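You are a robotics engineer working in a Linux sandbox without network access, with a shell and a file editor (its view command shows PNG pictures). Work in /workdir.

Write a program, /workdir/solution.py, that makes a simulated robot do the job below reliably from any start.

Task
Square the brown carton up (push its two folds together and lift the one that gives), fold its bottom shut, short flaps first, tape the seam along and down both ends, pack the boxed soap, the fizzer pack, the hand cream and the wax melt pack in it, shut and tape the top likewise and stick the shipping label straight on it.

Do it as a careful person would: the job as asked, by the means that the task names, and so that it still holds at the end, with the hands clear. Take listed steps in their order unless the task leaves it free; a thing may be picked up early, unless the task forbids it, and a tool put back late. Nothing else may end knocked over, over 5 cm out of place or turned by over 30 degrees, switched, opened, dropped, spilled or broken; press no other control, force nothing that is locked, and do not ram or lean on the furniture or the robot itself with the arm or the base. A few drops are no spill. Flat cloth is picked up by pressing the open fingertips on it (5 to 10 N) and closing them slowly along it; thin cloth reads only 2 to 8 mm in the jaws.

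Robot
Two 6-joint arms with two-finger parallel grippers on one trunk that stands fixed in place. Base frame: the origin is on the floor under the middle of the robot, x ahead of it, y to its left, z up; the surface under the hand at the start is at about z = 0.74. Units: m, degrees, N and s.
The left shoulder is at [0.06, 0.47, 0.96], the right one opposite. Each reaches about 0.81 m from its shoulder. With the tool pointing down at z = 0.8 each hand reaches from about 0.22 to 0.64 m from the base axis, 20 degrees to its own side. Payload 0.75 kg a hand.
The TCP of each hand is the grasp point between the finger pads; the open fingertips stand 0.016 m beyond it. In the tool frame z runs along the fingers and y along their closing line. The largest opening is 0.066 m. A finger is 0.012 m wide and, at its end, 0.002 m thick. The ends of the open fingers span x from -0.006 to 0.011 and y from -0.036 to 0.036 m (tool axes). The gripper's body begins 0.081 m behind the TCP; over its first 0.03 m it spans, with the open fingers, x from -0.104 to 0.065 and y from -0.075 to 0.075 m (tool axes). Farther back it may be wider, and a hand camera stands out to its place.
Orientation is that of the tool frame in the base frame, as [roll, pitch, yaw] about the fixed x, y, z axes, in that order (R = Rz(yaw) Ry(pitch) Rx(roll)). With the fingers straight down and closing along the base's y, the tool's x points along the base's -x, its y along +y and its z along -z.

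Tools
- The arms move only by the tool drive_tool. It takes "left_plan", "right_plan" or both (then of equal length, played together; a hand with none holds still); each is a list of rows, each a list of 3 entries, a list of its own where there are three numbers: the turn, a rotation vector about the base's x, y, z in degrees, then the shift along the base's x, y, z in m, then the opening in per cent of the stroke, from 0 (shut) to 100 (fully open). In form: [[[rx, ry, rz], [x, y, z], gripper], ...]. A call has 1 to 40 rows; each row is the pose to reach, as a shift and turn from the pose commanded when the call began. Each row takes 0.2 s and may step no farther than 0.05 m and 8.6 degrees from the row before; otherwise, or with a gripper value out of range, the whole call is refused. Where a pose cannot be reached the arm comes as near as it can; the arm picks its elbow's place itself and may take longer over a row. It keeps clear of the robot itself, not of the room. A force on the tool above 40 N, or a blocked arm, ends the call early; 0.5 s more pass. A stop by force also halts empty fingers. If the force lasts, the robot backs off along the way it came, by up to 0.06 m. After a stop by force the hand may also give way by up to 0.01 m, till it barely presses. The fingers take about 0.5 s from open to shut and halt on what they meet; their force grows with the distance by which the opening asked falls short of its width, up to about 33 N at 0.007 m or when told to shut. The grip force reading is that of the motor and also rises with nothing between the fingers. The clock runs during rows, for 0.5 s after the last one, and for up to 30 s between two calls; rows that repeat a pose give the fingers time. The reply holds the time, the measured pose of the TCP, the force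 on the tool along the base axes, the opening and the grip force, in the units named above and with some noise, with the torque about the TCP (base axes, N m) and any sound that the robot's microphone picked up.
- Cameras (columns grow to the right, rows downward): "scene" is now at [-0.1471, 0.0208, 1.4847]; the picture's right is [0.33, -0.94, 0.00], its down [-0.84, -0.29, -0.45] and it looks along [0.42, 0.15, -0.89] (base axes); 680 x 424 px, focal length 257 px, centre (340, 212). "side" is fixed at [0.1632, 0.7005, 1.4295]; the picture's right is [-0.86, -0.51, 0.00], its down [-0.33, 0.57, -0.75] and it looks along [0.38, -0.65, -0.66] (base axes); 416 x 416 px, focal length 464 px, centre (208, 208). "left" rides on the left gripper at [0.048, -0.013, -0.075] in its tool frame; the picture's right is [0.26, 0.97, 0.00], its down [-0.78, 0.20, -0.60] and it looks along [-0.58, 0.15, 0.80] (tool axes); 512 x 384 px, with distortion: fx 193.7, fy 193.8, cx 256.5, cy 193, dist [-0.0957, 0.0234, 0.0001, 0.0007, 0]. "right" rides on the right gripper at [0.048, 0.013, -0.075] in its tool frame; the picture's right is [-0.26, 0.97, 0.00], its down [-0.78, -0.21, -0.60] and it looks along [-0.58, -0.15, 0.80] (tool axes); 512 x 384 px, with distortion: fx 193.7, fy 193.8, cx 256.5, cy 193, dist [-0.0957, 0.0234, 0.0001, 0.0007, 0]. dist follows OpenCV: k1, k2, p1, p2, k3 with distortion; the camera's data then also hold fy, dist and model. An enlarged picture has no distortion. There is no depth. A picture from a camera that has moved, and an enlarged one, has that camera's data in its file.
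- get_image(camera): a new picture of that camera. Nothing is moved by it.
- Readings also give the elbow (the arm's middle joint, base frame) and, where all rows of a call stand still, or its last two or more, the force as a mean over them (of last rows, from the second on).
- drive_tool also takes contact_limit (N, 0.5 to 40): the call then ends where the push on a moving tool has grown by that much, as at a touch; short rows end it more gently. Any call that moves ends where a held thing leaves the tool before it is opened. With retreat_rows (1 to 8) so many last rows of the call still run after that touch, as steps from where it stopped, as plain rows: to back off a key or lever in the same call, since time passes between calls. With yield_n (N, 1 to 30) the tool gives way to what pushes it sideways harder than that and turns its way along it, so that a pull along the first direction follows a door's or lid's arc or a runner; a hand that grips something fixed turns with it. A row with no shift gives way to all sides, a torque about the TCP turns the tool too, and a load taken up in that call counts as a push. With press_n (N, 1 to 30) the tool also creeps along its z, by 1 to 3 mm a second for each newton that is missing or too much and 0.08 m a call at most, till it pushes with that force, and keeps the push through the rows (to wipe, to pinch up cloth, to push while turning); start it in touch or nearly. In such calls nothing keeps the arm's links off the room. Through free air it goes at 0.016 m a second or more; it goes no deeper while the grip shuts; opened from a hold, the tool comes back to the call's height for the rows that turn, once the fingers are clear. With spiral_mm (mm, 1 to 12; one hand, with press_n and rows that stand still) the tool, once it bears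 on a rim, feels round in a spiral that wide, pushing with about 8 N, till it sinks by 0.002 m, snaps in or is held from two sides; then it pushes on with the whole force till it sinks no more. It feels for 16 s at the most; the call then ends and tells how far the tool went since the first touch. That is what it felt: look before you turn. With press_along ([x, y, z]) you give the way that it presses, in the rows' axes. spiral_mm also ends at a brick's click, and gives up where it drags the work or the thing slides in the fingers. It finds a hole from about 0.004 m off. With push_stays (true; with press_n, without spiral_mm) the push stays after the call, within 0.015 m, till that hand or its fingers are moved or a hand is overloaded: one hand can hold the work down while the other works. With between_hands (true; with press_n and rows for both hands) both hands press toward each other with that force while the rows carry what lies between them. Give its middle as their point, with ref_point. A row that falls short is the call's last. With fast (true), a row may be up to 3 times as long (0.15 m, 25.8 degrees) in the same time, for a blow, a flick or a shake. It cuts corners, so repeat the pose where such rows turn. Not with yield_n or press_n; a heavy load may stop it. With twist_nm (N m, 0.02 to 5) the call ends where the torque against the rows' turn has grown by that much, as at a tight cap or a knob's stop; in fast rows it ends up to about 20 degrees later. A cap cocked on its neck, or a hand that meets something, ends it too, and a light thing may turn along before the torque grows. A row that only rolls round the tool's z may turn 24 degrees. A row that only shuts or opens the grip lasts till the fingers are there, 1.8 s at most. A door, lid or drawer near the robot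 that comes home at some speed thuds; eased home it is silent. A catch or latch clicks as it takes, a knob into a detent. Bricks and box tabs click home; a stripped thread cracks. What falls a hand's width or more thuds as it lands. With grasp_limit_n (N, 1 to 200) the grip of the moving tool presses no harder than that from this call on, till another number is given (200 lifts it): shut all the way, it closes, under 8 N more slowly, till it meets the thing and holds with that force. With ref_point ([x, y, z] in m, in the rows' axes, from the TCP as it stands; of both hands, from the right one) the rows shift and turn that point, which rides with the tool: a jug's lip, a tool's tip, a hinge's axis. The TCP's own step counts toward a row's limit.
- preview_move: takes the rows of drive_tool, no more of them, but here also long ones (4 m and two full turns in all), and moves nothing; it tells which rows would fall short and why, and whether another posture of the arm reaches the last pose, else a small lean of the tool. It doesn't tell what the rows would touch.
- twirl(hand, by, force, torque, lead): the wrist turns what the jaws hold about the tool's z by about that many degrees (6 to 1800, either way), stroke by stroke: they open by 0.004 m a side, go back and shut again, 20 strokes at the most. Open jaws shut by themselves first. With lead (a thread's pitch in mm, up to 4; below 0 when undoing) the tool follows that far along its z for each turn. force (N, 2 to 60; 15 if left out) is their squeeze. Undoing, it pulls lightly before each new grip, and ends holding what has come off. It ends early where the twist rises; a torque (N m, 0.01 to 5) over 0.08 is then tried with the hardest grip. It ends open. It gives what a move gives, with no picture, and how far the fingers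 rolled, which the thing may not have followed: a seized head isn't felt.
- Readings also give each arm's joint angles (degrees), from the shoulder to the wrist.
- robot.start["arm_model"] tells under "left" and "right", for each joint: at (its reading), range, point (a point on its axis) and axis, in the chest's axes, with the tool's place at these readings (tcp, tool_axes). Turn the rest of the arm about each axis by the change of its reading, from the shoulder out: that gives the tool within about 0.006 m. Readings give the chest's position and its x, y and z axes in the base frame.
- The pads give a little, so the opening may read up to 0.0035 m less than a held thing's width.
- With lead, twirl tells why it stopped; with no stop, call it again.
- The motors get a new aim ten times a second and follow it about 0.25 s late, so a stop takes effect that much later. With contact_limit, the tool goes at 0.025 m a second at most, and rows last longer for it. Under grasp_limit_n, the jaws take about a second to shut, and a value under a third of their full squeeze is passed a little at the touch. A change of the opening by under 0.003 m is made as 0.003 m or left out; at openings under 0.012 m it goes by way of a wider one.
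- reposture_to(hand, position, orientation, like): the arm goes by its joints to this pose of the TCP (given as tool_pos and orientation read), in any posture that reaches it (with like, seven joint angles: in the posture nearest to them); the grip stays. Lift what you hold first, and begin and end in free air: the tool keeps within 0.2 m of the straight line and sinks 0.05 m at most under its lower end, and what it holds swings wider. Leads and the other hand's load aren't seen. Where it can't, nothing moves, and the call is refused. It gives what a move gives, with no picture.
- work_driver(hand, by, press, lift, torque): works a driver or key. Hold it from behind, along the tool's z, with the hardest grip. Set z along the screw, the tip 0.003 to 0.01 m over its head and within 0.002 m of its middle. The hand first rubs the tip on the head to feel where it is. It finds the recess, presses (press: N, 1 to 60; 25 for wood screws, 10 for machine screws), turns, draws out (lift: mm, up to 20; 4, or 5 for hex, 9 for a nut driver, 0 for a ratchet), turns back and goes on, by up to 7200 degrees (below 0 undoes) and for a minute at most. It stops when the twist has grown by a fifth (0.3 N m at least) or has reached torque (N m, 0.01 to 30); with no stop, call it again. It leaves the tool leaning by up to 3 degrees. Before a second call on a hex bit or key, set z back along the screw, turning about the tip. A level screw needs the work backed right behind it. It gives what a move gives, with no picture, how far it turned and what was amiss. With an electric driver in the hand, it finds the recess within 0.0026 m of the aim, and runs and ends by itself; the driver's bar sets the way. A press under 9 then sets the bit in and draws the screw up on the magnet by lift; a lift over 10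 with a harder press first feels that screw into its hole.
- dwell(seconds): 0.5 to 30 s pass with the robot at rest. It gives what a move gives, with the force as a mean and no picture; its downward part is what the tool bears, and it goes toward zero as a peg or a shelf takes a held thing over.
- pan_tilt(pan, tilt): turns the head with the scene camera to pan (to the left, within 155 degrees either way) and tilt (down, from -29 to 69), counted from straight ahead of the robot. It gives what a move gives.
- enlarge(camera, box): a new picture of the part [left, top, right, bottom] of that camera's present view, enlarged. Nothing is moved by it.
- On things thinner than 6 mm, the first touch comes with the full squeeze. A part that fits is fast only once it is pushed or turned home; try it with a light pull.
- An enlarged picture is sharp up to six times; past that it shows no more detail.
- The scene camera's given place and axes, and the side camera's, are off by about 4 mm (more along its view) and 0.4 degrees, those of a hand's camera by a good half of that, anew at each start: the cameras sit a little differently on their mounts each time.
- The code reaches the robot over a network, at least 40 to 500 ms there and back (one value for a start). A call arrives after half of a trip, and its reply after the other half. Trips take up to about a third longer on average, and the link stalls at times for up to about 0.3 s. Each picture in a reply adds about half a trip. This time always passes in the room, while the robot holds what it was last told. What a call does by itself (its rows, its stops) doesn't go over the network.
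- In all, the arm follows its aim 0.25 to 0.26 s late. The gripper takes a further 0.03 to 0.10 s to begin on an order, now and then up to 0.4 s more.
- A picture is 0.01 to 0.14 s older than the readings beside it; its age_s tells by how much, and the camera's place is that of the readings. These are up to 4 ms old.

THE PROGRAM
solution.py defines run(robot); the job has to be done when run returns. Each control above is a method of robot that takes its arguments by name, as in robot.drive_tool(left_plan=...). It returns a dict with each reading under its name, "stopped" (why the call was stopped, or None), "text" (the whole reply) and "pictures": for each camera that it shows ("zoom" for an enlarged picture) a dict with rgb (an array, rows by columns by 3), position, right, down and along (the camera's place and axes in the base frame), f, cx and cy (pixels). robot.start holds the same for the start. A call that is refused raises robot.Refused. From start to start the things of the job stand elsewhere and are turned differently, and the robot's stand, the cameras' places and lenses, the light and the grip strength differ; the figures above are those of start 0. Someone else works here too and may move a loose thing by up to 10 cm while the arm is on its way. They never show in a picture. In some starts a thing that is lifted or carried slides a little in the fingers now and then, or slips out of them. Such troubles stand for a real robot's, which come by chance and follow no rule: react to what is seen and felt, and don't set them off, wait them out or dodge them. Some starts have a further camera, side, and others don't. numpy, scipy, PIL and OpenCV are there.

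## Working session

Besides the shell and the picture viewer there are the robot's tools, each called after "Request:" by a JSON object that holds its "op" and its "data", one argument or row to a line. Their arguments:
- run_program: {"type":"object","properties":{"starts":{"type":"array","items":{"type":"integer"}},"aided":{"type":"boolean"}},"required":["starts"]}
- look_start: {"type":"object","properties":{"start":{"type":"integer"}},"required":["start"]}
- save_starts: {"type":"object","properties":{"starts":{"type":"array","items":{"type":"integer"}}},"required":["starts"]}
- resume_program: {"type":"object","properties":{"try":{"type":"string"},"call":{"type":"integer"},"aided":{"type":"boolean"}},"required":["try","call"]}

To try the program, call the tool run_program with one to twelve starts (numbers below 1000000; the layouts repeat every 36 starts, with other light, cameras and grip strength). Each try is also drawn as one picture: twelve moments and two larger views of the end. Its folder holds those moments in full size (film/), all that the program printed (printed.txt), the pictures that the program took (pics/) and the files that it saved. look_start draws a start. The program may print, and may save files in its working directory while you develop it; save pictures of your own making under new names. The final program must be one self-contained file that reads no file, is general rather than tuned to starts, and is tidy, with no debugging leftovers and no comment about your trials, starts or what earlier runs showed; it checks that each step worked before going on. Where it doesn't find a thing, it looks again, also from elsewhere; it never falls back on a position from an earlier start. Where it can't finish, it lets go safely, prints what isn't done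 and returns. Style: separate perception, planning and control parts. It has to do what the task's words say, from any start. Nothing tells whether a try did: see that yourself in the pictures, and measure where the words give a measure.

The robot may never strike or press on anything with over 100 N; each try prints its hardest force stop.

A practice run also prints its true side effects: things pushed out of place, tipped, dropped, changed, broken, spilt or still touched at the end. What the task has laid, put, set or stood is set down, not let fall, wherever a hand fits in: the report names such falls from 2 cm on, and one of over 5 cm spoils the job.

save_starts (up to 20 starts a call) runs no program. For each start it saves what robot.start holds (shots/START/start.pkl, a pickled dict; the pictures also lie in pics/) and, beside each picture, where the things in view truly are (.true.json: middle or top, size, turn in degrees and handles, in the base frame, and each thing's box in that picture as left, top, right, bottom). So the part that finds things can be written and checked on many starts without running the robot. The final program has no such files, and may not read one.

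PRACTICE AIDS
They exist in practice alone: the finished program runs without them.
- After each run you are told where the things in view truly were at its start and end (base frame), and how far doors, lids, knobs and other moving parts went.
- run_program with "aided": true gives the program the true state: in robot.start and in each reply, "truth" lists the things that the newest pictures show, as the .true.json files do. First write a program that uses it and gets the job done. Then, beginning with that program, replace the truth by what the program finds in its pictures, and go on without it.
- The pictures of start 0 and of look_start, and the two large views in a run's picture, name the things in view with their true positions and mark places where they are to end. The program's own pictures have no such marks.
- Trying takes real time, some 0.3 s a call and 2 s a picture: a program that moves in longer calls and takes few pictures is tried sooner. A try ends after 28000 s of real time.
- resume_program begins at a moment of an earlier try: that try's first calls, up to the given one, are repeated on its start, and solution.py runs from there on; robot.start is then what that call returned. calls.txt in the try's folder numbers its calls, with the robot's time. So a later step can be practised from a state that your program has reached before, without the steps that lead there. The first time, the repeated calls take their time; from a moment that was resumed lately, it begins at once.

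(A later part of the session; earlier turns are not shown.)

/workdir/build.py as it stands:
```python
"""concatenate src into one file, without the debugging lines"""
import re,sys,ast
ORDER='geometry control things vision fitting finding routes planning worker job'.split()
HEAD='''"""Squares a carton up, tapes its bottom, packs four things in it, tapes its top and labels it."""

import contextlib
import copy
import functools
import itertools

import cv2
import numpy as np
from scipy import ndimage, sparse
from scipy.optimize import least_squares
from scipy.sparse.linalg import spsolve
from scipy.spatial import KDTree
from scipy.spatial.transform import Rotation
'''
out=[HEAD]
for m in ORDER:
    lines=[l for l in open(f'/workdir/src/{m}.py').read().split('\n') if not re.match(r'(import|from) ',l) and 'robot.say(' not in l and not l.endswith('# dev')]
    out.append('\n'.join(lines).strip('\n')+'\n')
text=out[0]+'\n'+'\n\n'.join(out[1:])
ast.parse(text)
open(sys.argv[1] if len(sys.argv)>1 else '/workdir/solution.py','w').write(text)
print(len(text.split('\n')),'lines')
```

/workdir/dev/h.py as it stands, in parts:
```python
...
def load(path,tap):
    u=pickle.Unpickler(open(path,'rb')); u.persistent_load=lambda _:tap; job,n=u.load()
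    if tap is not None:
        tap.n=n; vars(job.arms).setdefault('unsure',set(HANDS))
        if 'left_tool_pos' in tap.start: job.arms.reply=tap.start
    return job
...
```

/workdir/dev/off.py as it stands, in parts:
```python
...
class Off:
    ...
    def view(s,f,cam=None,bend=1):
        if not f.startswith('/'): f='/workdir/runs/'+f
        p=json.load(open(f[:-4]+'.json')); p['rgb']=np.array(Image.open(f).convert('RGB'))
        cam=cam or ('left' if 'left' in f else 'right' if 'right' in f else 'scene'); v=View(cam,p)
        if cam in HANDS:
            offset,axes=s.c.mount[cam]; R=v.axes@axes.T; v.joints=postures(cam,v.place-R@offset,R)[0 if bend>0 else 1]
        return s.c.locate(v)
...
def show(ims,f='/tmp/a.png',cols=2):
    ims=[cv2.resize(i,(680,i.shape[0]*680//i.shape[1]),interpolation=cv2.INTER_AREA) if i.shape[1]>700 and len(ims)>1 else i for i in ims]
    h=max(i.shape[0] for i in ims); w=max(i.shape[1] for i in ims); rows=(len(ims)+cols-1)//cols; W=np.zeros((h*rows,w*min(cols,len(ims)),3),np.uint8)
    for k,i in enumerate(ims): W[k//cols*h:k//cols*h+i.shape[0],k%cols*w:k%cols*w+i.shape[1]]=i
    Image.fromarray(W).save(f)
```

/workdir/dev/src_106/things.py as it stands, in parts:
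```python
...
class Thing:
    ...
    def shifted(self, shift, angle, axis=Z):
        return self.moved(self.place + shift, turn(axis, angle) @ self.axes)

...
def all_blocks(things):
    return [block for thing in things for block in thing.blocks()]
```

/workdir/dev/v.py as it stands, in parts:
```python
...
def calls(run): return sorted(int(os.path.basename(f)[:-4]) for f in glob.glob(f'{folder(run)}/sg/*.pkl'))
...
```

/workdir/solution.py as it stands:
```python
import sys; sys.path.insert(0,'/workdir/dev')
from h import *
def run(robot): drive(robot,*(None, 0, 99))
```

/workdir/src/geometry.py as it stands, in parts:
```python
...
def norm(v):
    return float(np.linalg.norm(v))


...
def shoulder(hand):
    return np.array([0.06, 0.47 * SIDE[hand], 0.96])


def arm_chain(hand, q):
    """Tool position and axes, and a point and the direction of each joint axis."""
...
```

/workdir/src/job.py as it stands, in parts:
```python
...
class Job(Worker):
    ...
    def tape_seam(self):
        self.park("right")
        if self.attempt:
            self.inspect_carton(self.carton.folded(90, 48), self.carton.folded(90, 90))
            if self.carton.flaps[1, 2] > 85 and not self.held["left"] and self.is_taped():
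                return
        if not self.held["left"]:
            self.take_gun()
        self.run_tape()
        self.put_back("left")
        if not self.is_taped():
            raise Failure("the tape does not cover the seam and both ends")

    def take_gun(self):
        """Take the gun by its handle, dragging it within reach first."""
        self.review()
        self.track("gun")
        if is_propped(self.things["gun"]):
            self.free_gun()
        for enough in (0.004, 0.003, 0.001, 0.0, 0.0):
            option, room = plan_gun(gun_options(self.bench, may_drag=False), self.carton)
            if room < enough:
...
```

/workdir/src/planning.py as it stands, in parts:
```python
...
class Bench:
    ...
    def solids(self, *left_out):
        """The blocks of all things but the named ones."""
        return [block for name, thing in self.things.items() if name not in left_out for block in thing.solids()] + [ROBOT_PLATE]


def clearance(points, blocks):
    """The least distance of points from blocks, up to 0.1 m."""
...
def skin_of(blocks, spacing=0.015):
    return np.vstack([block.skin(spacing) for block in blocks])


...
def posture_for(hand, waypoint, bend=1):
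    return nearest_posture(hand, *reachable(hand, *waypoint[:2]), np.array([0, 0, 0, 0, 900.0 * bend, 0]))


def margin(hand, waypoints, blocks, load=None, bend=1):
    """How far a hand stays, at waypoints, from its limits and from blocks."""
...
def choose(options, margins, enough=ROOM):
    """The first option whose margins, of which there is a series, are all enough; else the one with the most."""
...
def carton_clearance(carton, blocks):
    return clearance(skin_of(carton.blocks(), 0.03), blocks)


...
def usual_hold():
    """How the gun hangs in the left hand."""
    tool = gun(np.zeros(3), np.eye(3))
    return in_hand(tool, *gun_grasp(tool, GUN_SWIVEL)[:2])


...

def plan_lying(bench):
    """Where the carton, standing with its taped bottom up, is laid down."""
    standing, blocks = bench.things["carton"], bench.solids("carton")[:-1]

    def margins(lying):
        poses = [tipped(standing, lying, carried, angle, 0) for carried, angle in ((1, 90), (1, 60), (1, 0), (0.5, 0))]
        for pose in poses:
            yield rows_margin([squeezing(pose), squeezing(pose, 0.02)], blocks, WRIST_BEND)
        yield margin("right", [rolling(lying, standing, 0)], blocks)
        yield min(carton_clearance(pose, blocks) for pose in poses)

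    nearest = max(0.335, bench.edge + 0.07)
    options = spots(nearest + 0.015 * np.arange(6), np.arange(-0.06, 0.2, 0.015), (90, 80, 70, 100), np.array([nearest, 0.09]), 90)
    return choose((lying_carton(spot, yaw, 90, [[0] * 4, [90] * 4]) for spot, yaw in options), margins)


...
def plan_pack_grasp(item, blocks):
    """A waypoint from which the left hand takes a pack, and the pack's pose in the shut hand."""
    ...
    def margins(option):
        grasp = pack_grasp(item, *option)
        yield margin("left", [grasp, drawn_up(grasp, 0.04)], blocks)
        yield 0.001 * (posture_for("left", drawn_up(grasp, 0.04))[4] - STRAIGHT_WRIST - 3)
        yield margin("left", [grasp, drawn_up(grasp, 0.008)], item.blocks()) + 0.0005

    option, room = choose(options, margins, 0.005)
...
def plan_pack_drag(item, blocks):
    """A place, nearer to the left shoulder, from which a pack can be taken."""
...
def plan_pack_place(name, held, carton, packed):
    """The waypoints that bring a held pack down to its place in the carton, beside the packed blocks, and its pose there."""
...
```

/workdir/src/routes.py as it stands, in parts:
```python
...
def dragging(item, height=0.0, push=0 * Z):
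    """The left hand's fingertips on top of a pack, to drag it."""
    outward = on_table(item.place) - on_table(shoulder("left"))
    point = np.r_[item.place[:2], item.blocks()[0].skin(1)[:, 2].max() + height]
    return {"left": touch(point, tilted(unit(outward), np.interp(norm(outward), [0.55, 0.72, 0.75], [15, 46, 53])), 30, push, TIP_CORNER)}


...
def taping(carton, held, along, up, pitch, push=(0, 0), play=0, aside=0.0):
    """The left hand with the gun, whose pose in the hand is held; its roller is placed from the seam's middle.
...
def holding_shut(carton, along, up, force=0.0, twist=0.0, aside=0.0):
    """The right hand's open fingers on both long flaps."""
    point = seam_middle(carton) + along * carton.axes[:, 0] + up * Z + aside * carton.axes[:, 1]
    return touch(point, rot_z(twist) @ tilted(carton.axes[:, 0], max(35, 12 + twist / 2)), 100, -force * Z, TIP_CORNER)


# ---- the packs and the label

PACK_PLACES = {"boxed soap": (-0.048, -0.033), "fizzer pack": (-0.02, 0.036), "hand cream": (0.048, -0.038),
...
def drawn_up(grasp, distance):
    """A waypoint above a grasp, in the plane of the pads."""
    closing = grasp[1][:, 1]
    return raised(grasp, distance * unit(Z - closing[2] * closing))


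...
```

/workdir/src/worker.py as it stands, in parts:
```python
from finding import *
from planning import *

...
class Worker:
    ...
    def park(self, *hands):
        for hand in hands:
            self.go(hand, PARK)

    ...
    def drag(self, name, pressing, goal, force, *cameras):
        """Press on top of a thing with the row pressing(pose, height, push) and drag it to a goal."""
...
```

```bash
cd /workdir; dev/p <<'E'
sub('planning','''        yield margin("left", [grasp, drawn_up(grasp, 0.04)], blocks)
        yield 0.001 * (posture_for("left", drawn_up(grasp, 0.04))[4] - STRAIGHT_WRIST - 3)
        yield margin("left", [grasp, drawn_up(grasp, 0.008)], item.blocks()) + 0.0005
''','''        room = margin("left", [grasp, drawn_up(grasp, 0.04)], blocks)
        yield room
        if room >= LEAST_ROOM:
            yield 0.001 * (posture_for("left", drawn_up(grasp, 0.04))[4] - STRAIGHT_WRIST - 3)
            yield margin("left", [grasp, drawn_up(grasp, 0.008)], item.blocks()) + 0.0005
''')
sub('planning','''def plan_lying(bench):''','''def nose_room(carton):
    """How far the gun's nose is from the robot's plate, where the tape begins."""
    held = usual_hold()
    p, R, _, _ = taping(carton, held, -HALF_LENGTH - ROLLER_RADIUS, -0.057, 90)
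    return clearance(p + skin_of(held.blocks()[-len(NOSE):], 0.004) @ R.T, [ROBOT_PLATE])


def plan_taping(bench, wanted):
    """Where the carton is to stand, for the gun's nose to have the wanted room."""
    carton, blocks, held = bench.things["carton"], bench.solids("carton")[:-1], usual_hold()

    def margins(goal):
        yield nose_room(goal) - wanted
        yield carton_clearance(goal, blocks)
        yield margin("left", [taping(goal, held, 0.14, -0.058, 33), taping(goal, held, 0.16, -0.05, 58)], [])

    return choose((carton.shifted(way * X + aside * Y, 0) for way in (0.015, 0.02, 0.03) for aside in (0, -0.015, 0.015)), margins, 0.006)


def plan_lying(bench):''')
sub('routes','''# ---- the packs and the label
''','''def dragging_shut(carton, height, push):
    """The right hand on the long flaps, which spring up, to drag the carton."""
    return {"right": (*holding_shut(carton, 0.02, 1.8 * height)[:3], push)}


# ---- the packs and the label
''')
sub('job','''        if not self.held["left"]:
            self.take_gun()
''','''        if not self.held["left"]:
            self.make_room_for_gun(0.015 if self.carton.flaps[1, 2] > 85 else 0.004)
            self.take_gun()
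''')
sub('job','''    def take_gun(self):''','''    def make_room_for_gun(self, wanted):
        """Drag the carton away from the robot, if the gun's nose has less than the wanted room at the near wall."""
        for _ in range(2):
            if nose_room(self.carton) < wanted:
                goal, room = plan_taping(self.bench, wanted)
                if room > LEAST_ROOM:
                    self.drag("carton", dragging_shut, goal, 9)
                    self.park("right")

    def take_gun(self):''')
E
dev/p <<'E'
from job import *
import time
for s in (33,59,65,66,60):
    j=load(f'runs/109_start{s}/s10.pkl',None)
    t=time.time(); g,room=plan_taping(j.bench,0.004); 
    print(s,j.carton.place.round(3),j.carton.flaps[1],round(nose_room(j.carton),4),(g.place-j.carton.place).round(3),round(room,4),round(nose_room(g),4),round(time.time()-t,1), [round(margin('right',[dragging_shut(c,h,0*Z)['right']],j.bench.solids('carton')),3) for c in (j.carton,g) for h in (0,0.04)])
for s in (64,68):
    j=load(f'runs/109_start{s}/failed.pkl',None)
    for n in sorted(set(PACKS)-j.packed):
        if n not in j.things: print(n,'not listed'); continue
        it=j.things[n]; t=time.time()
        r=plan_pack_grasp(it,j.bench.solids(n,'board'))[1]
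        d=plan_pack_drag(it,j.bench.solids(n,'board')) if r<0.003 else (it,None)
        print(s,n,it.place.round(3),it.axes[2].round(2),round(r,4),(d[0].place-it.place).round(3),d[1],round(time.time()-t,1), margin('left',[dragging(it)['left']],j.bench.solids(n,'board')))
E
grep -n "TROUBLE" -A9 runs/109_start64/dev.log | grep -v "File\|\^\^" | cut -c1-200 | head -60
```

```text
33 [0.323 0.07  0.793] [90. 90. 50. 48.] -0.0002 [0.015 0.    0.   ] 0.0108 0.0148 0.0 [np.float64(0.043), np.float64(0.063), np.float64(0.044), 0.063]
59 [0.334 0.049 0.793] [90. 90. 50. 46.] 0.0081 [0.015 0.    0.   ] 0.0191 0.0231 0.0 [np.float64(0.038), np.float64(0.058), np.float64(0.039), np.float64(0.06)]
65 [0.346 0.019 0.793] [90. 90. 49. 49.] 0.0196 [0.015 0.    0.   ] 0.0306 0.0346 0.0 [np.float64(0.031), np.float64(0.051), np.float64(0.032), np.float64(0.053)]
66 [0.338 0.063 0.793] [90. 90. 50. 46.] 0.0088 [0.015 0.    0.   ] 0.0198 0.0238 0.0 [np.float64(0.044), np.float64(0.064), np.float64(0.045), 0.062]
60 [0.364 0.003 0.793] [90. 90. 50. 46.] 0.0517 [0.015 0.    0.   ] 0.0385 0.0667 0.0 [np.float64(0.025), np.float64(0.047), np.float64(0.027), np.float64(0.048)]
64 hand cream [0.597 0.131 0.766] [0. 1. 0.] 0.0054 [0. 0. 0.] None 0.0 0.026639175724351462
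68 fizzer pack [0.655 0.219 0.769] [0. 1. 0.] 0.0045 [0. 0. 0.] None 0.3 0.023829892609822045
68 wax melt pack [0.684 0.272 0.761] [0. 0. 1.] -0.0002 [-0.029  0.027  0.   ] 0.0061059741462496375 0.5 0.017010624053724537
32:[91] TROUBLE Traceback (most recent call last):
34-    step()
37-    self.open_carton(floors)
40-    raise Failure("the fold did not give")
41-geometry.Failure: the fold did not give
--
118:[226] TROUBLE Traceback (most recent call last):
120-    self.go("left", taping(carton, self.held["left"][1], 0, 0.08, 85, aside=0.2))
123-    self.ensure(self.arms.travel(**{hand: way[:-1] + [(*forward(hand, goal), opening)]}, hold=hold, bend=np.sign(goal[4])))
126-    raise (Slipped if "left the tool" in reason else Failure)("a move ended early: " + reason)
127-geometry.Failure: a move ended early: stopped in row 5 (left hand): the force on the tool passed its limit at 40 N (the readings are from after the stop); the commanded pose is now the measured on
--
183:[315] TROUBLE Traceback (most recent call last):
185-    self.go("left", taping(carton, self.held["left"][1], 0, 0.08, 85, aside=0.2))
188-    self.ensure(self.arms.travel(**{hand: way[:-1] + [(*forward(hand, goal), opening)]}, hold=hold, bend=np.sign(goal[4])))
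191-    raise (Slipped if "left the tool" in reason else Failure)("a move ended early: " + reason)
192-geometry.Failure: a move ended early: stopped in row 5 (left hand): the arm was blocked; the commanded pose is now the measured one
--
296:[443] TROUBLE Traceback (most recent call last):
298-    self.move("left", [raised(grasp, 0.05 * Z, 0)], step=0.012)
301-    self.ensure(self.arms.move(**{hand: waypoints}, **options))
304-    raise (Slipped if "left the tool" in reason else Failure)("a move ended early: " + reason)
305-geometry.Slipped: a move ended early: stopped in row 7 (left hand): the held thing left the tool; the commanded pose is now the measured one
--
362:[538] TROUBLE Traceback (most recent call last):
364-    yield 0.001 * (posture_for("left", drawn_up(grasp, 0.04))[4] - STRAIGHT_WRIST - 3)
367-    return nearest_posture(hand, *reachable(hand, *waypoint[:2]), np.array([0, 0, 0, 0, 900.0 * bend, 0]))
369-    raise Failure(f"the {hand} hand cannot reach {np.round(p, 3)}")
370-geometry.Failure: the left hand cannot reach [0.58  0.142 0.822]
371-
372:[545] TROUBLE Traceback (most recent call last):
374-    yield 0.001 * (posture_for("left", drawn_up(grasp, 0.04))[4] - STRAIGHT_WRIST - 3)
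377-    return nearest_posture(hand, *reachable(hand, *waypoint[:2]), np.array([0, 0, 0, 0, 900.0 * bend, 0]))
379-    raise Failure(f"the {hand} hand cannot reach {np.round(p, 3)}")
380-geometry.Failure: the left hand cannot reach [0.58  0.142 0.822]
381-
382:[552] TROUBLE Traceback (most recent call last):
384-    yield 0.001 * (posture_for("left", drawn_up(grasp, 0.04))[4] - STRAIGHT_WRIST - 3)
387-    return nearest_posture(hand, *reachable(hand, *waypoint[:2]), np.array([0, 0, 0, 0, 900.0 * bend, 0]))
389-    raise Failure(f"the {hand} hand cannot reach {np.round(p, 3)}")
390-geometry.Failure: the left hand cannot reach [0.58  0.142 0.822]
391-
392:[559] TROUBLE Traceback (most recent call last):
394-    yield 0.001 * (posture_for("left", drawn_up(grasp, 0.04))[4] - STRAIGHT_WRIST - 3)
397-    return nearest_posture(hand, *reachable(hand, *waypoint[:2]), np.array([0, 0, 0, 0, 900.0 * bend, 0]))
399-    raise Failure(f"the {hand} hand cannot reach {np.round(p, 3)}")
400-geometry.Failure: the left hand cannot reach [0.58  0.142 0.822]
401-
```

```bash
cd /workdir; sed -n 105,117p runs/109_start64/dev.log | cut -c1-220; dev/q 109_start64 222 228 | cut -d'|' -f1;  sed -n 172,182p runs/109_start64/dev.log | cut -c1-220; dev/q 109_start64 312 316 | cut -d'|' -f1; dev/q 109_start64 343 351 | cut -d'|' -f1; dev/p <<'E'
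from job import *
for s,n in ((64,'hand cream'),(68,'fizzer pack')):
    j=load(f'runs/109_start{s}/failed.pkl',None)
    it=j.things[n]
    (g,held),r=plan_pack_grasp(it,j.bench.solids(n,'board'))
    (way,item),room=plan_pack_place(n,held,j.carton,all_blocks(j.things[o] for o in j.packed))
    print(s,n,PACKS[n],j.packed,round(room,4),item.place.round(3),item.axes[2].round(2))
C=calls('109_start64'); print([c for c in C if 200<c<350])
E
```

```text
[198]  track gun 0 (0.578,-0.247,0.769 y-75.9) | true [ 0.579 -0.251  0.769] y-77.0 t0
[199]   fit [0.92 0.81 0.74] (0.579,-0.247,0.767 y-72.6)
[199] roll offset [ 0.476 -0.382 -1.5  ]
[212]   fit [0.76] (0.607,-0.045,0.769 y-76.8)
[212]  track gun 3 (0.607,-0.045,0.769 y-76.8) | true [ 0.61  -0.049  0.769] y-77.0 t0
[219]   fit [0.81] (0.607,-0.045,0.769 y-76.8)
[219]  track gun 1 (0.607,-0.045,0.769 y-76.8) | true [ 0.61  -0.049  0.769] y-77.0 t0
[221] gun width 0.0219 tilt 40
[225]   fit [0.86 0.56 0.52] (0.606,-0.042,0.906 y-77.1)
[225]  hold gun 8
[225] tcp in gun [-84.562 -26.5    -2.138] swivel 54.630893487224505
[225]   transit left 3 20
[226] drive_tool ['stopped in row 5 (left hand): the force on the tool passed its limit at 40 N (the readings are from after the stop); the commanded pose is now the measured one']
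[222] L p[563.6,29.9,840.1] lag[-1.6,2.0,-2.7] [0,0,0] F[7,-5,-7] 
[223] L p[563.6,30.0,840.4] lag[-1.7,1.9,-3.0] [0,0,0] F[6,-5,-7] 
[224] L p[561.4,32.2,926.0] lag[0.5,-0.3,1.0] [0,0,0] F[1,-2,-7] 
[226] L p[562.5,31.9,944.1] lag[0.0,0.0,0.0] [0,0,0] F[0,0,-3] 
[227] L p[561.8,32.3,941.3] lag[0.7,-0.3,2.9] [0,0,0] F[2,-1,-4] 
[228] R p[342.0,-600.0,1096.4] lag[-0.2,-0.0,0.0] [0,0,0] F[1,0,2] 
[287] roll offset [ 1.272 -0.727 -1.5  ]
[302]   fit [0.76] (0.607,-0.020,0.769 y-75.9)
[302]  track gun 3 (0.607,-0.020,0.769 y-75.9) | true [ 0.61  -0.024  0.769] y-77.0 t0
[308]   fit [0.83] (0.607,-0.020,0.769 y-76.1)
[308]  track gun 1 (0.607,-0.020,0.769 y-76.1) | true [ 0.61  -0.024  0.769] y-77.0 t0
[310] gun width 0.0219 tilt 30
[314]   fit [0.86 0.54 0.54] (0.608,-0.016,0.894 y-76.1)
[314]  hold gun 19
[314] tcp in gun [-87.613 -26.5    -5.124] swivel 52.62840389288141
[314]   transit left 3 13
[315] drive_tool ['stopped in row 5 (left hand): the arm was blocked; the commanded pose is now the measured one']
[312] L p[562.0,57.1,869.3] lag[-0.8,-0.5,0.5] [0,0,0] F[0,0,-7] 
[313] L p[561.9,58.2,923.4] lag[-0.7,-1.5,3.6] [0,0,0] F[0,-1,-6] 
[315] L p[562.5,57.2,950.2] lag[0.0,0.0,0.0] [0,0,0] F[1,-1,-3] 
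[316] L p[561.0,58.2,949.3] lag[1.5,-1.0,0.9] [0,0,0] F[-1,0,-4] 
[343] L p[560.2,51.3,928.4] lag[-1.1,-0.1,-1.4] [0,0,0] F[-1,0,-6] 
[345] L p[190.7,142.9,1190.5] lag[1.2,-2.7,0.8] [0,0,0] F[1,1,-4] 
[346] R p[389.3,57.5,1013.5] lag[0.7,0.3,-0.3] [0,0,0] F[-3,-7,-2] 
[348] R p[388.2,55.9,936.9] lag[0.9,0.7,3.3] [0,0,-8] F[0,1,11] 
[349] R p[390.8,54.2,933.7] lag[-1.3,0.8,6.4] [0,0,-16] F[-3,-4,16] 
[351] L p[210.0,-117.1,1059.0] lag[0.7,-0.9,0.1] [0,0,0] F[2,-10,-1] 
64 hand cream (0.085, 0.036, 0.032) {'wax melt pack', 'fizzer pack', 'boxed soap'} 0.0068 [0.385 0.018 0.766] [-0.  1.  0.]
68 fizzer pack (0.078, 0.042, 0.038) {'boxed soap', 'hand cream'} 0.0065 [0.312 0.048 0.769] [-0.  1. -0.]
[211, 212, 218, 219, 225, 240, 241, 242, 243, 244, 245, 246, 248, 249, 251, 260, 261, 262, 263, 264, 265, 267, 270, 271, 282, 283, 286, 287, 301, 302, 307, 308, 314, 329, 330, 331, 332, 333, 334, 337, 338, 344, 347]
```

```bash
cd /workdir; grep -n "^\[22[4-7]\]\|^\[31[3-6]\]\|^\[34[3-5]\]" runs/109_start64/trace.log | cut -c1-420; grep "^\[344\]" runs/109_start64/dev.log | cut -c1-150; sed -n 224,228p runs/109_start64/calls.txt | cut -c1-300; sed -n 1,222p src/control.py
```

```text
157:[224] L p[561.4,32.2,926.0] lag[0.5,-0.3,1.0] push[0,0,0] F[1,-2,-7] w22 | [0.292, 0.065, 0.866] y-137.0 t90 babf=53 batf=2 frbf=53 lebf=91 lew=88
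158:[226] L p[562.5,31.9,944.1] lag[0.0,0.0,0.0] push[0,0,0] F[0,0,-3] w22 | [0.292, 0.065, 0.866] y-137.0 t90 babf=53 batf=2 frbf=53 lebf=91 lew=88
159:[227] L p[561.8,32.3,941.3] lag[0.7,-0.3,2.9] push[0,0,0] F[2,-1,-4] w22 | [0.292, 0.065, 0.866] y-137.0 t90 babf=53 batf=2 frbf=53 lebf=91 lew=88
216:[313] L p[561.9,58.2,923.4] lag[-0.7,-1.5,3.6] push[0,0,0] F[0,-1,-6] w22 | [0.292, 0.065, 0.866] y-137.0 t90 babf=53 batf=2 frbf=53 lebf=91 lew=88
217:[315] L p[562.5,57.2,950.2] lag[0.0,0.0,0.0] push[0,0,0] F[1,-1,-3] w22 | [0.292, 0.065, 0.866] y-137.0 t90 babf=53 batf=2 frbf=53 lebf=91 lew=88
218:[316] L p[561.0,58.2,949.3] lag[1.5,-1.0,0.9] push[0,0,0] F[-1,0,-4] w22 | [0.292, 0.065, 0.866] y-137.0 t90 babf=53 batf=2 frbf=53 lebf=91 lew=88
235:[343] L p[560.2,51.3,928.4] lag[-1.1,-0.1,-1.4] push[0,0,0] F[-1,0,-6] w22 | [0.292, 0.065, 0.866] y-137.0 t90 babf=53 batf=2 frbf=53 lebf=91 lew=88
236:[345] L p[190.7,142.9,1190.5] lag[1.2,-2.7,0.8] push[0,0,0] F[1,1,-4] w22 | [0.292, 0.065, 0.866] y-137.0 t90 babf=53 frbf=53 lebf=91 lew=88 ribf=88 riw=88
[344]   fit [0.85 0.59 0.5 ] (0.609,-0.019,0.899 y-73.3)
[344]  hold gun 17
[344] tcp in gun [-86.268 -26.5    -4.383] swivel 52.936660007336016
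[344]   transit left 3 16
224 583.2 s drive_tool
225 583.4 s get_image
226 586.4 s drive_tool
227 587.8 s drive_tool
228 589.3 s drive_tool
from geometry import *
import contextlib

# ======================================================================
# Control: soft arms with friction
# ======================================================================

DEADBAND = np.array([0.17, 0.62, 0.40, 0.06, 0.10, 0.18])  # degrees a joint trails its command
SAG = np.array([0.0, 2.5, 1.2, 0.0, 0.0, 0.0])  # degrees for each metre of the hand's lever
HAND_MASS_CENTRE = np.array([-0.01, 0.0, -0.10])
GIVE = np.array([0.76, 0.30, 0.25, 0.9, 0.4, 2.7])  # degrees a joint yields to a N m
NO_PUSH = np.zeros(3)


class Arms:
    """Moves the hands along true poses, allowing for zero errors, sag and friction of the joints."""

    def __init__(self, robot):
        self.robot = robot
        self.reply = robot.start
        self.zero = {h: np.zeros(6) for h in HANDS}
        self.grip = {h: 100.0 for h in HANDS}
        self.load = {h: (0.0, np.zeros(3)) for h in HANDS}
        self.point = {h: np.zeros(3) for h in HANDS}  # where the hand pushes, in tool axes
        self.aim, self.sent, self.lean, self.trim, self.push = {}, {}, {}, {}, {}
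        self.unsure = set()  # hands whose last command is only guessed
        for h in HANDS:
            self.guess_command(h)

    # ---- readings

    def read_pose(self, hand):
        axes = Rotation.from_euler("xyz", self.reply[hand + "_orientation"], degrees=True).as_matrix()
        return np.array(self.reply[hand + "_tool_pos"]), axes

    def read_joints(self, hand):
        q = np.delete(self.reply[hand + "_joint angles"], 2)
        options = postures(hand, *self.read_pose(hand))
        best = min(options, key=lambda o: np.abs(o - q).sum(), default=q)
        return best if np.abs(best - q).max() < 1 else q

    def joints(self, hand):
        return self.read_joints(hand) + self.zero[hand]

    def pose(self, hand):
        return forward(hand, self.joints(hand))

    def aimed(self, hand):
        return forward(hand, self.aim[hand])

    def width(self, hand):
        return self.reply[hand + "_grip_width"]

    def force(self, hand):
        return np.array(self.reply[hand + "_force"])

    # ---- commands

    def sag(self, hand, q):
        p, R = forward(hand, q)
        weight, centre = self.load[hand]
        return (SAG * jacobian(hand, q, p + R @ HAND_MASS_CENTRE)[2]
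                + GIVE * weight * jacobian(hand, q, p + R @ centre)[2])

    def adopt(self, hand):
        """Take the measured pose for the one aimed at."""
        self.aim[hand] = self.joints(hand)
        self.lean[hand], self.trim[hand], self.push[hand] = np.zeros(6), np.zeros(6), np.zeros(3)

    def guess_command(self, hand):
        q = self.read_joints(hand)
        self.sent[hand] = q + self.sag(hand, q)
        self.unsure.add(hand)
        self.adopt(hand)

    def command_rows(self, hand, path):
        """For each step of a path: joints to command, grip, joints aimed at, side of the friction, push."""
        rows = [(self.sent[hand], self.grip[hand], self.aim[hand], self.lean[hand], self.push[hand])]
        for q, grip, push in path:
            lean = np.clip(rows[-1][3] + (q - rows[-1][2]) / 0.05, -1, 1)
            p, R = forward(hand, q)
            give = GIVE * (push @ jacobian(hand, q, p + R @ self.point[hand])[:3])
            allowance = self.sag(hand, q) + DEADBAND * lean + self.trim[hand] + give
            rows.append((np.clip(q - self.zero[hand] + allowance, JOINT_LOW + 0.5, JOINT_HIGH - 0.5), grip, q, lean, push))
        return rows

    @staticmethod
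    def smoothed(rows):
        """Split rows that step too far, or change the allowance for friction and load too fast."""
        out = {h: [] for h in rows}
        for i in range(1, len(next(iter(rows.values())))):
            parts = 1
            for h in rows:
                a, b = rows[h][i - 1], rows[h][i]
                (p0, R0), (p1, R1) = forward(h, a[0]), forward(h, b[0])
                parts = max(parts, norm(p1 - p0) / 0.045, norm(rotvec(R1 @ R0.T)) / 8,
                            np.abs(b[0] - b[2] - a[0] + a[2]).max() / 0.65)
            parts = int(np.ceil(parts))
            for h in rows:
                a, b = rows[h][i - 1], rows[h][i]
                out[h] += [(a[0] + t * (b[0] - a[0]), b[1], a[2] + t * (b[2] - a[2]), b[3], b[4])
                           for t in np.arange(1, parts + 1) / parts]
        return out

    def play(self, paths, hold=1, **options):
        """Run paths {hand: [(joints, grip, push)]} together; False if the robot ended them early."""
        count = max(len(path) for path in paths.values()) + hold
        rows = self.smoothed({h: self.command_rows(h, path + path[-1:] * (count - len(path)))
                              for h, path in paths.items()})
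        for first in range(0, len(next(iter(rows.values()))), 40):
            plans = {}
            for h in rows:
                p0, R0 = forward(h, self.sent[h])
                poses = [(*forward(h, row[0]), row[1]) for row in rows[h][first:first + 40]]
                plans[h + "_plan"] = [[rotvec(R @ R0.T).tolist(), (p - p0).tolist(), float(grip)] for p, R, grip in poses]
            self.reply = self.robot.drive_tool(**plans, **options)
            for h in rows:
                self.sent[h], self.grip[h], self.aim[h], self.lean[h], self.push[h] = rows[h][first:first + 40][-1]
            if self.reply["stopped"] or "out of reach" in self.reply["text"]:
                for h in HANDS if self.reply["stopped"] else rows:
                    self.guess_command(h)
                self.unsure.update(HANDS)
                return False
        return True

    def line_paths(self, routes, step, swing):
        """Joint paths along straight lines through routes {hand: [(position, axes, grip, push)]}; None keeps a value."""
        now = {h: (*self.aimed(h), self.grip[h], self.push[h]) for h in routes}
        paths = {h: [] for h in routes}
        for i in range(max(len(route) for route in routes.values())):
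            goal = {}
            for h, route in routes.items():
                given = tuple(route[min(i, len(route) - 1)]) + (None, None, None)
                goal[h] = [now[h][k] if given[k] is None else given[k] for k in range(4)]
            turns = {h: rotvec(goal[h][1] @ now[h][1].T) for h in routes}
            count = max(max(norm(goal[h][0] - now[h][0]) / step, norm(turns[h]) / swing) for h in routes)
            count = max(1, int(np.ceil(count - 1e-6)))
            for h in routes:
                for part in np.arange(1, count + 1) / count:
                    like = paths[h][-1][0] if paths[h] else self.aim[h]
                    p, push = (now[h][k] + part * (goal[h][k] - now[h][k]) for k in (0, 3))
                    R = turn(turns[h], part) @ now[h][1]
                    paths[h].append((nearest_posture(h, *reachable(h, p, R), like), goal[h][2], push))
            now = goal
        return paths

    def move(self, step=0.03, swing=6.0, hold=1, left=None, right=None, **options):
        routes = {h: route for h, route in zip(HANDS, (left, right)) if route is not None}
        return self.play(self.line_paths(routes, step, swing), hold, **options)

    def joint_path(self, hand, start, end, grip):
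        samples = [start + t * (end - start) for t in np.linspace(0, 1, 120)]
        poses = [forward(hand, q) for q in samples]
        path, last = [], 0
        for i in range(1, len(samples) - 1):
            (p0, R0), (p1, R1) = poses[last], poses[i + 1]
            if norm(p1 - p0) > 0.03 or np.trace(R1 @ R0.T) < 1 + 2 * cosd(6) or np.abs(samples[i + 1] - samples[last]).max() > 10:
                path.append((samples[i], grip, NO_PUSH))
                last = i
        return path + [(end, grip, NO_PUSH)]

    def reposture(self, hand, q):
        """Command joint angles outright. Unlike rows, that can pass the straight wrist and needs no earlier command."""
        row = self.command_rows(hand, [(q, self.grip[hand], NO_PUSH)])[-1]
        p, R = forward(hand, row[0])
        self.reply = self.robot.reposture_to(hand=hand, position=p.tolist(), like=np.insert(row[0], 2, 0).tolist(),
                                             orientation=Rotation.from_matrix(R).as_euler("xyz", degrees=True).tolist())
        self.sent[hand], self.grip[hand], self.aim[hand], self.lean[hand], self.push[hand] = row
        self.unsure.discard(hand)

    def rejoin(self, hand, path):
        """Reposture to a step of a path, an early one if the robot finds a way there; tells the path from that step on."""
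        for first in sorted({0, len(path) // 4, len(path) // 2, len(path) - 1}):
            with contextlib.suppress(self.robot.Refused):
                self.reposture(hand, path[first][0])
                return path[first:]
        raise Failure(f"the {hand} wrist finds no way to turn over")

    def travel(self, left=None, right=None, hold=1, bend=1):
        """Move by the joints through routes of poses (position, axes[, grip]) or of joint angles."""
        paths = {}
        for h, route in zip(HANDS, (left, right)):
            if route is None:
                continue
            q, grip, paths[h], self.trim[h] = self.aim[h], self.grip[h], [], np.zeros(6)
            for goal in route:
                if isinstance(goal, np.ndarray):
                    end = goal
                else:
                    end = nearest_posture(h, goal[0], goal[1], np.array([0, 0, 0, 0, 900.0 * bend, 0]))
                    grip = goal[2] if len(goal) > 2 else grip
                paths[h] += self.joint_path(h, q, end, grip)
                q = end
        for h, path in paths.items():
            straight = [i for i, step in enumerate(path[:-1]) if abs(step[0][4]) < STRAIGHT_WRIST]
            if straight:
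                if straight[0] > 0 and not self.play({h: path[:straight[0]]}, 0):
                    return False
                paths[h] = self.rejoin(h, path[straight[-1] + 1:])
        if not self.play(paths, hold):
            return False
        for h in sorted(self.unsure & set(paths)):
            with contextlib.suppress(self.robot.Refused):
                self.reposture(h, self.aim[h])
        return True

    def settle(self, *hands, tolerance=0.0013, tries=3):
        """In free air, trim the commands until the hands stand where they were sent.

        A joint that has to go back passes its goal a little, so that it comes to rest from the same side as before.
        """
        for _ in range(tries):
            paths = {}
            for h in hands:
                if norm(self.pose(h)[0] - self.aimed(h)[0]) > tolerance:
                    error = self.aim[h] - self.joints(h)
                    error[np.abs(error) < 0.04] = 0
                    self.trim[h] = self.trim[h] + np.clip(error, -1.5, 1.5)
                    beyond = self.aim[h] + 0.15 * np.sign(error) * (error * self.lean[h] <= 0)
                    paths[h] = [(q, self.grip[h], NO_PUSH) for q in (beyond, beyond, self.aim[h])]
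            if not paths or not self.play(paths):
                break
```

```bash
cd /workdir; ls runs/109_start64/film; dev/p <<'E'
from job import *
ims=[]
for n in (225,314,344):
    s=sg('109_start64',n); p,R=s.poses['left']; q=posture_for('left',(p,R)); print(n,q.round(1),norm(p-WRIST_TO_TCP*R[:,2]-shoulder('left')),REACH, [x.round(3) for x in arm_chain('left',q)[2]])
    ims.append(s.view.rgb)
import glob
f=sorted(glob.glob('runs/109_start64/film/*.png'))
ims+=[cv2.cvtColor(cv2.imread(x),cv2.COLOR_BGR2RGB) for x in f[5:8]]
show([cv2.resize(i,(512,384)) for i in ims],cols=3)
E
```

```text
00_0s.png
01_39s.png
02_84s.png
03_156s.png
04_232s.png
05_323s.png
06_469s.png
07_650s.png
08_853s.png
09_1066s.png
10_1250s.png
11_1430s.png
225 [ 33.5  50.2  44.7  31.2  58.4 126.3] 0.5803522613570361 0.604 [array([0.06, 0.47, 0.96]), array([0.06, 0.47, 0.96]), array([0.284, 0.322, 1.106]), array([0.533, 0.156, 1.08 ]), array([0.533, 0.156, 1.08 ]), array([0.533, 0.156, 1.08 ])]
314 [ 33.4  52.1  37.8  21.1  68.9 133.5] 0.5897908501398693 0.604 [array([0.06, 0.47, 0.96]), array([0.06, 0.47, 0.96]), array([0.288, 0.319, 1.097]), array([0.539, 0.154, 1.097]), array([0.539, 0.154, 1.097]), array([0.539, 0.154, 1.097])]
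344 [ 34.3  51.2  38.8  20.2  67.1 137. ] 0.5885733863783007 0.604 [array([0.06, 0.47, 0.96]), array([0.06, 0.47, 0.96]), array([0.284, 0.317, 1.101]), array([0.532, 0.148, 1.101]), array([0.532, 0.148, 1.101]), array([0.532, 0.148, 1.101])]
```

View /tmp/a.png

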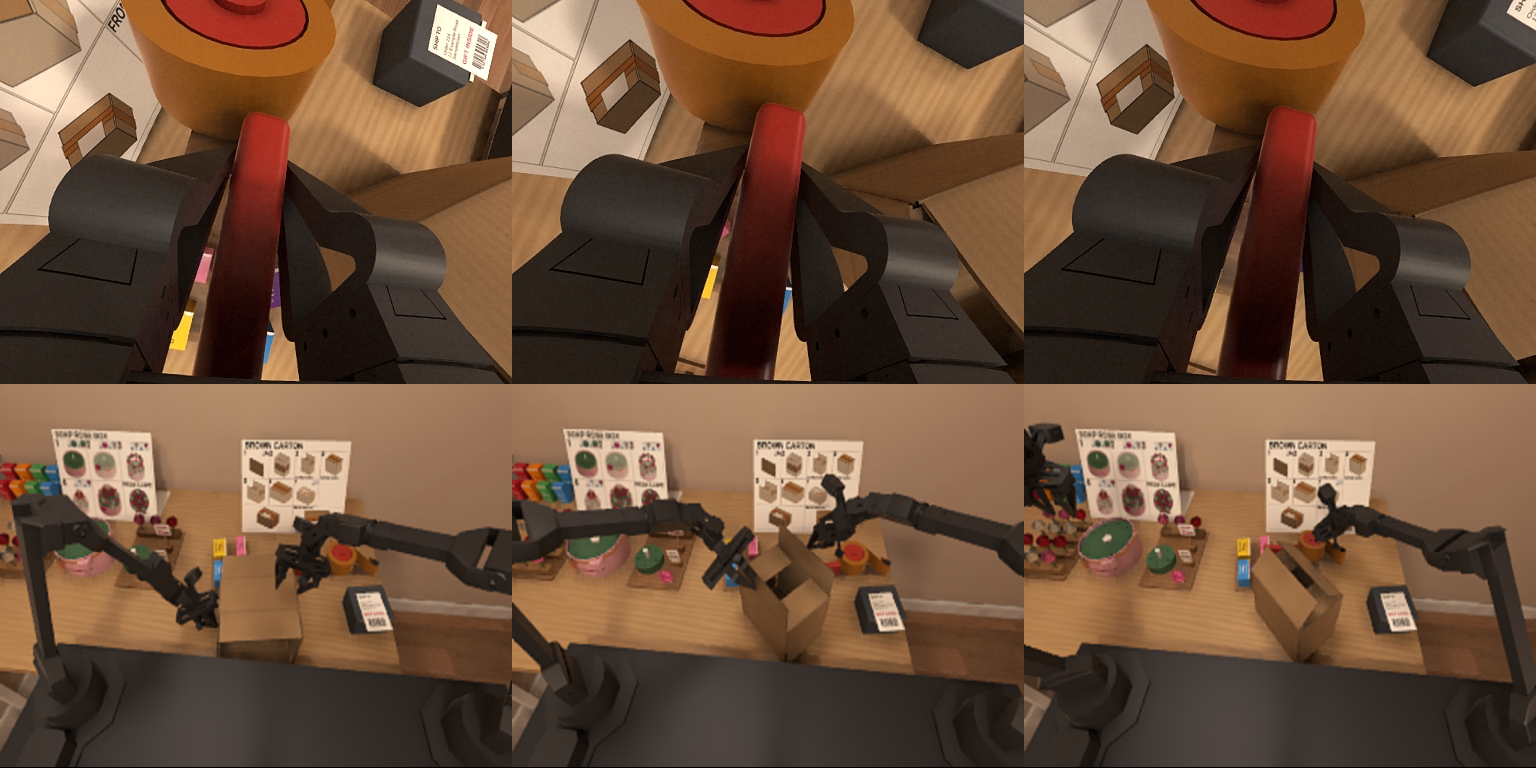

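```bash
cd /workdir; dev/p <<'E'
sub('control','''            if norm(p1 - p0) > 0.03 or np.trace''','''            stride = 0.012 if self.load[hand][0] and samples[i][2] < STRETCHED_ELBOW else 0.03
            if norm(p1 - p0) > stride or np.trace''')
sub('control','''NO_PUSH = np.zeros(3)
''','''STRETCHED_ELBOW = 60.0  # below which angle a load is carried slowly
NO_PUSH = np.zeros(3)
''')
E
python build.py && python dev/names.py | tail -8; python dev/smoke.py runs/106_start61 2>&1 | tail -3; wc -l solution.py; grep -c "robot.say\|# dev" solution.py; cp solution.py dev/built_110.py; rm -rf dev/src_110; cp -r src dev/src_110
```

```text
2926 lines
unused local plan_sliding spot_for
unused local gun_options way
unused local plan_pack_grasp size
unused local margins peel
undefined []
unused ['run']
twice set()
long lines 5
runs/106_start61 FAIL IndexError('list index out of range') []
2925 solution.py
0
```

```bash
cd /workdir; cat dev/smoke.py; ls runs | tail -22 | tr '\n' ' '; ls runs/106_start61 runs/106_start61/pics | head -20; awk 'length>150' solution.py | wc -l
```

```text
"""look_round of the BUILT file on the saved pictures of a run; saves the bench. args: run folders"""
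import sys,os,json,pickle,glob,time; sys.path.insert(0,'/workdir')
import numpy as np, cv2
import solution as S
from solution import *
def pic(f):
    d=json.load(open(f[:-4]+'.json')); d['rgb']=cv2.imread(f)[...,::-1].copy(); return d
class Fake:
    class Refused(Exception): pass
    def __init__(s,run):
        s.files=[f for f in sorted(glob.glob(f'/workdir/runs/{run}/pics/*.png')) if '/000_' not in f]; s.i=0
        s.start=pickle.load(open(f'/workdir/shots/{run.split("start")[1]}/start.pkl','rb'))
    def dwell(s,**k):
        r=dict(stopped=None,text='clock',clock=0)
        for h in HANDS:
            q=s.arms.aim[h]-s.arms.zero[h]; p,R=forward(h,q)
            r.update({h+'_tool_pos':p,h+'_orientation':Rotation.from_matrix(R).as_euler('xyz',degrees=True),h+'_joint angles':np.insert(q,2,0),h+'_force':np.zeros(3),h+'_grip_width':.066})
        return r
    drive_tool=reposture_to=pan_tilt=dwell
    def next(s,camera,**k):
        d=pic(s.files[s.i]); s.i+=1; return dict(pictures={camera:d,'zoom':d})
    get_image=next
    def enlarge(s,camera,box):
        if s.i<s.stop: return s.next(camera)
        w=pic(s.files[0]); mid=np.array([box[0]+box[2],box[1]+box[3]])/2; best=None
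        for f in s.files[1:7]+s.files[23:25]:
            d=pic(f); k=d['f']/w['f']; m=np.array([w['cx'],w['cy']])+(np.array(d['rgb'].shape[1::-1])/2-[d['cx'],d['cy']])/k
            if best is None or norm(m-mid)<best[0]: best=norm(m-mid),d
        return dict(pictures={'zoom':best[1]})
for run in sys.argv[1:]:
    r=Fake(run); r.stop=25 if run[:3]=='104' else 999; job=Job(r); r.arms=job.arms
    take=job.cameras.take
    def t(camera,box=None):
        if camera in HANDS: job.arms.reply=r.dwell()
        return take(camera,box)
    job.cameras.take=t
    try: job.look_round()
    except Exception as e: print(run,'FAIL',repr(e),list(job.things)); continue
    pickle.dump(job.bench,open(f'/tmp/bench{run.split("start")[1]}.pkl','wb')) if 0 else None
    pickle.dump(({n:(t.place,t.axes) for n,t in job.things.items()},job.bench.edge,job.things['unknown'].parts[0].centre),open(f'/tmp/b{run.split("start")[1]}.pkl','wb'))
    print(run,*[f'{n[:4]} {t.place[0]:.3f},{t.place[1]:.3f},{t.yaw:.0f}' for n,t in job.things.items() if n not in('board','feeder','unknown')],f'edge {job.bench.edge:.3f}',flush=True)
104_start31 104_start32 106_start33 106_start34 106_start35 106_start59 106_start60 106_start61 106_start62 106_start63 106_start64 106_start65 106_start66 106_start67 108_start60 109_start33 109_start59 109_start60 109_start64 109_start65 109_start66 109_start68 runs/106_start61:
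calls.txt
film
film.png
pics
printed.txt
solution.py

runs/106_start61/pics:
000_left.json
000_left.png
000_right.json
000_right.png
000_scene.json
000_scene.png
000_side.json
000_side.png
006_scene.json
006_scene.png
007_zoom.json
1
```

```bash
cd /workdir; ls shots | tr '\n' ' '; python dev/smoke.py 106_start34 2>&1 | tail -3; awk 'length>150' solution.py
```

```text
0 1 10 11 12 13 14 15 16 17 18 19 2 20 21 22 23 24 25 26 27 28 29 3 30 31 32 33 34 35 4 5 59 6 60 61 62 63 64 65 66 67 7 8 9 106_start34 cart 0.352,-0.064,90 gun 0.601,-0.214,-89 labe 0.333,-0.330,0 boxe 0.654,0.250,1 fizz 0.550,0.248,1 hand 0.654,0.168,1 wax  0.549,0.168,1 edge 0.232
        stroke((-0.08, 0.075, 90, (0, 0), 0, 0.16), (-0.145, 0.055, 90, (0, 0), 0, 0.05), (-0.145, 0.025, 90), (-0.145, -0.05, 90), step=0.015, swing=4)
```

```bash
cd /workdir; dev/p <<'E'
sub('job','''(-0.145, 0.025, 90), (-0.145, -0.05, 90), step=0.015, swing=4)''','''(-0.145, 0.025, 90), (-0.145, -0.05, 90),
               step=0.015, swing=4)''')
E
python build.py && python dev/names.py | tail -4; python -c "import solution"; cp solution.py dev/built_110.py; rm -rf dev/src_110; cp -r src dev/src_110
```

```text
2927 lines
undefined []
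unused ['run']
twice set()
long lines 4
```

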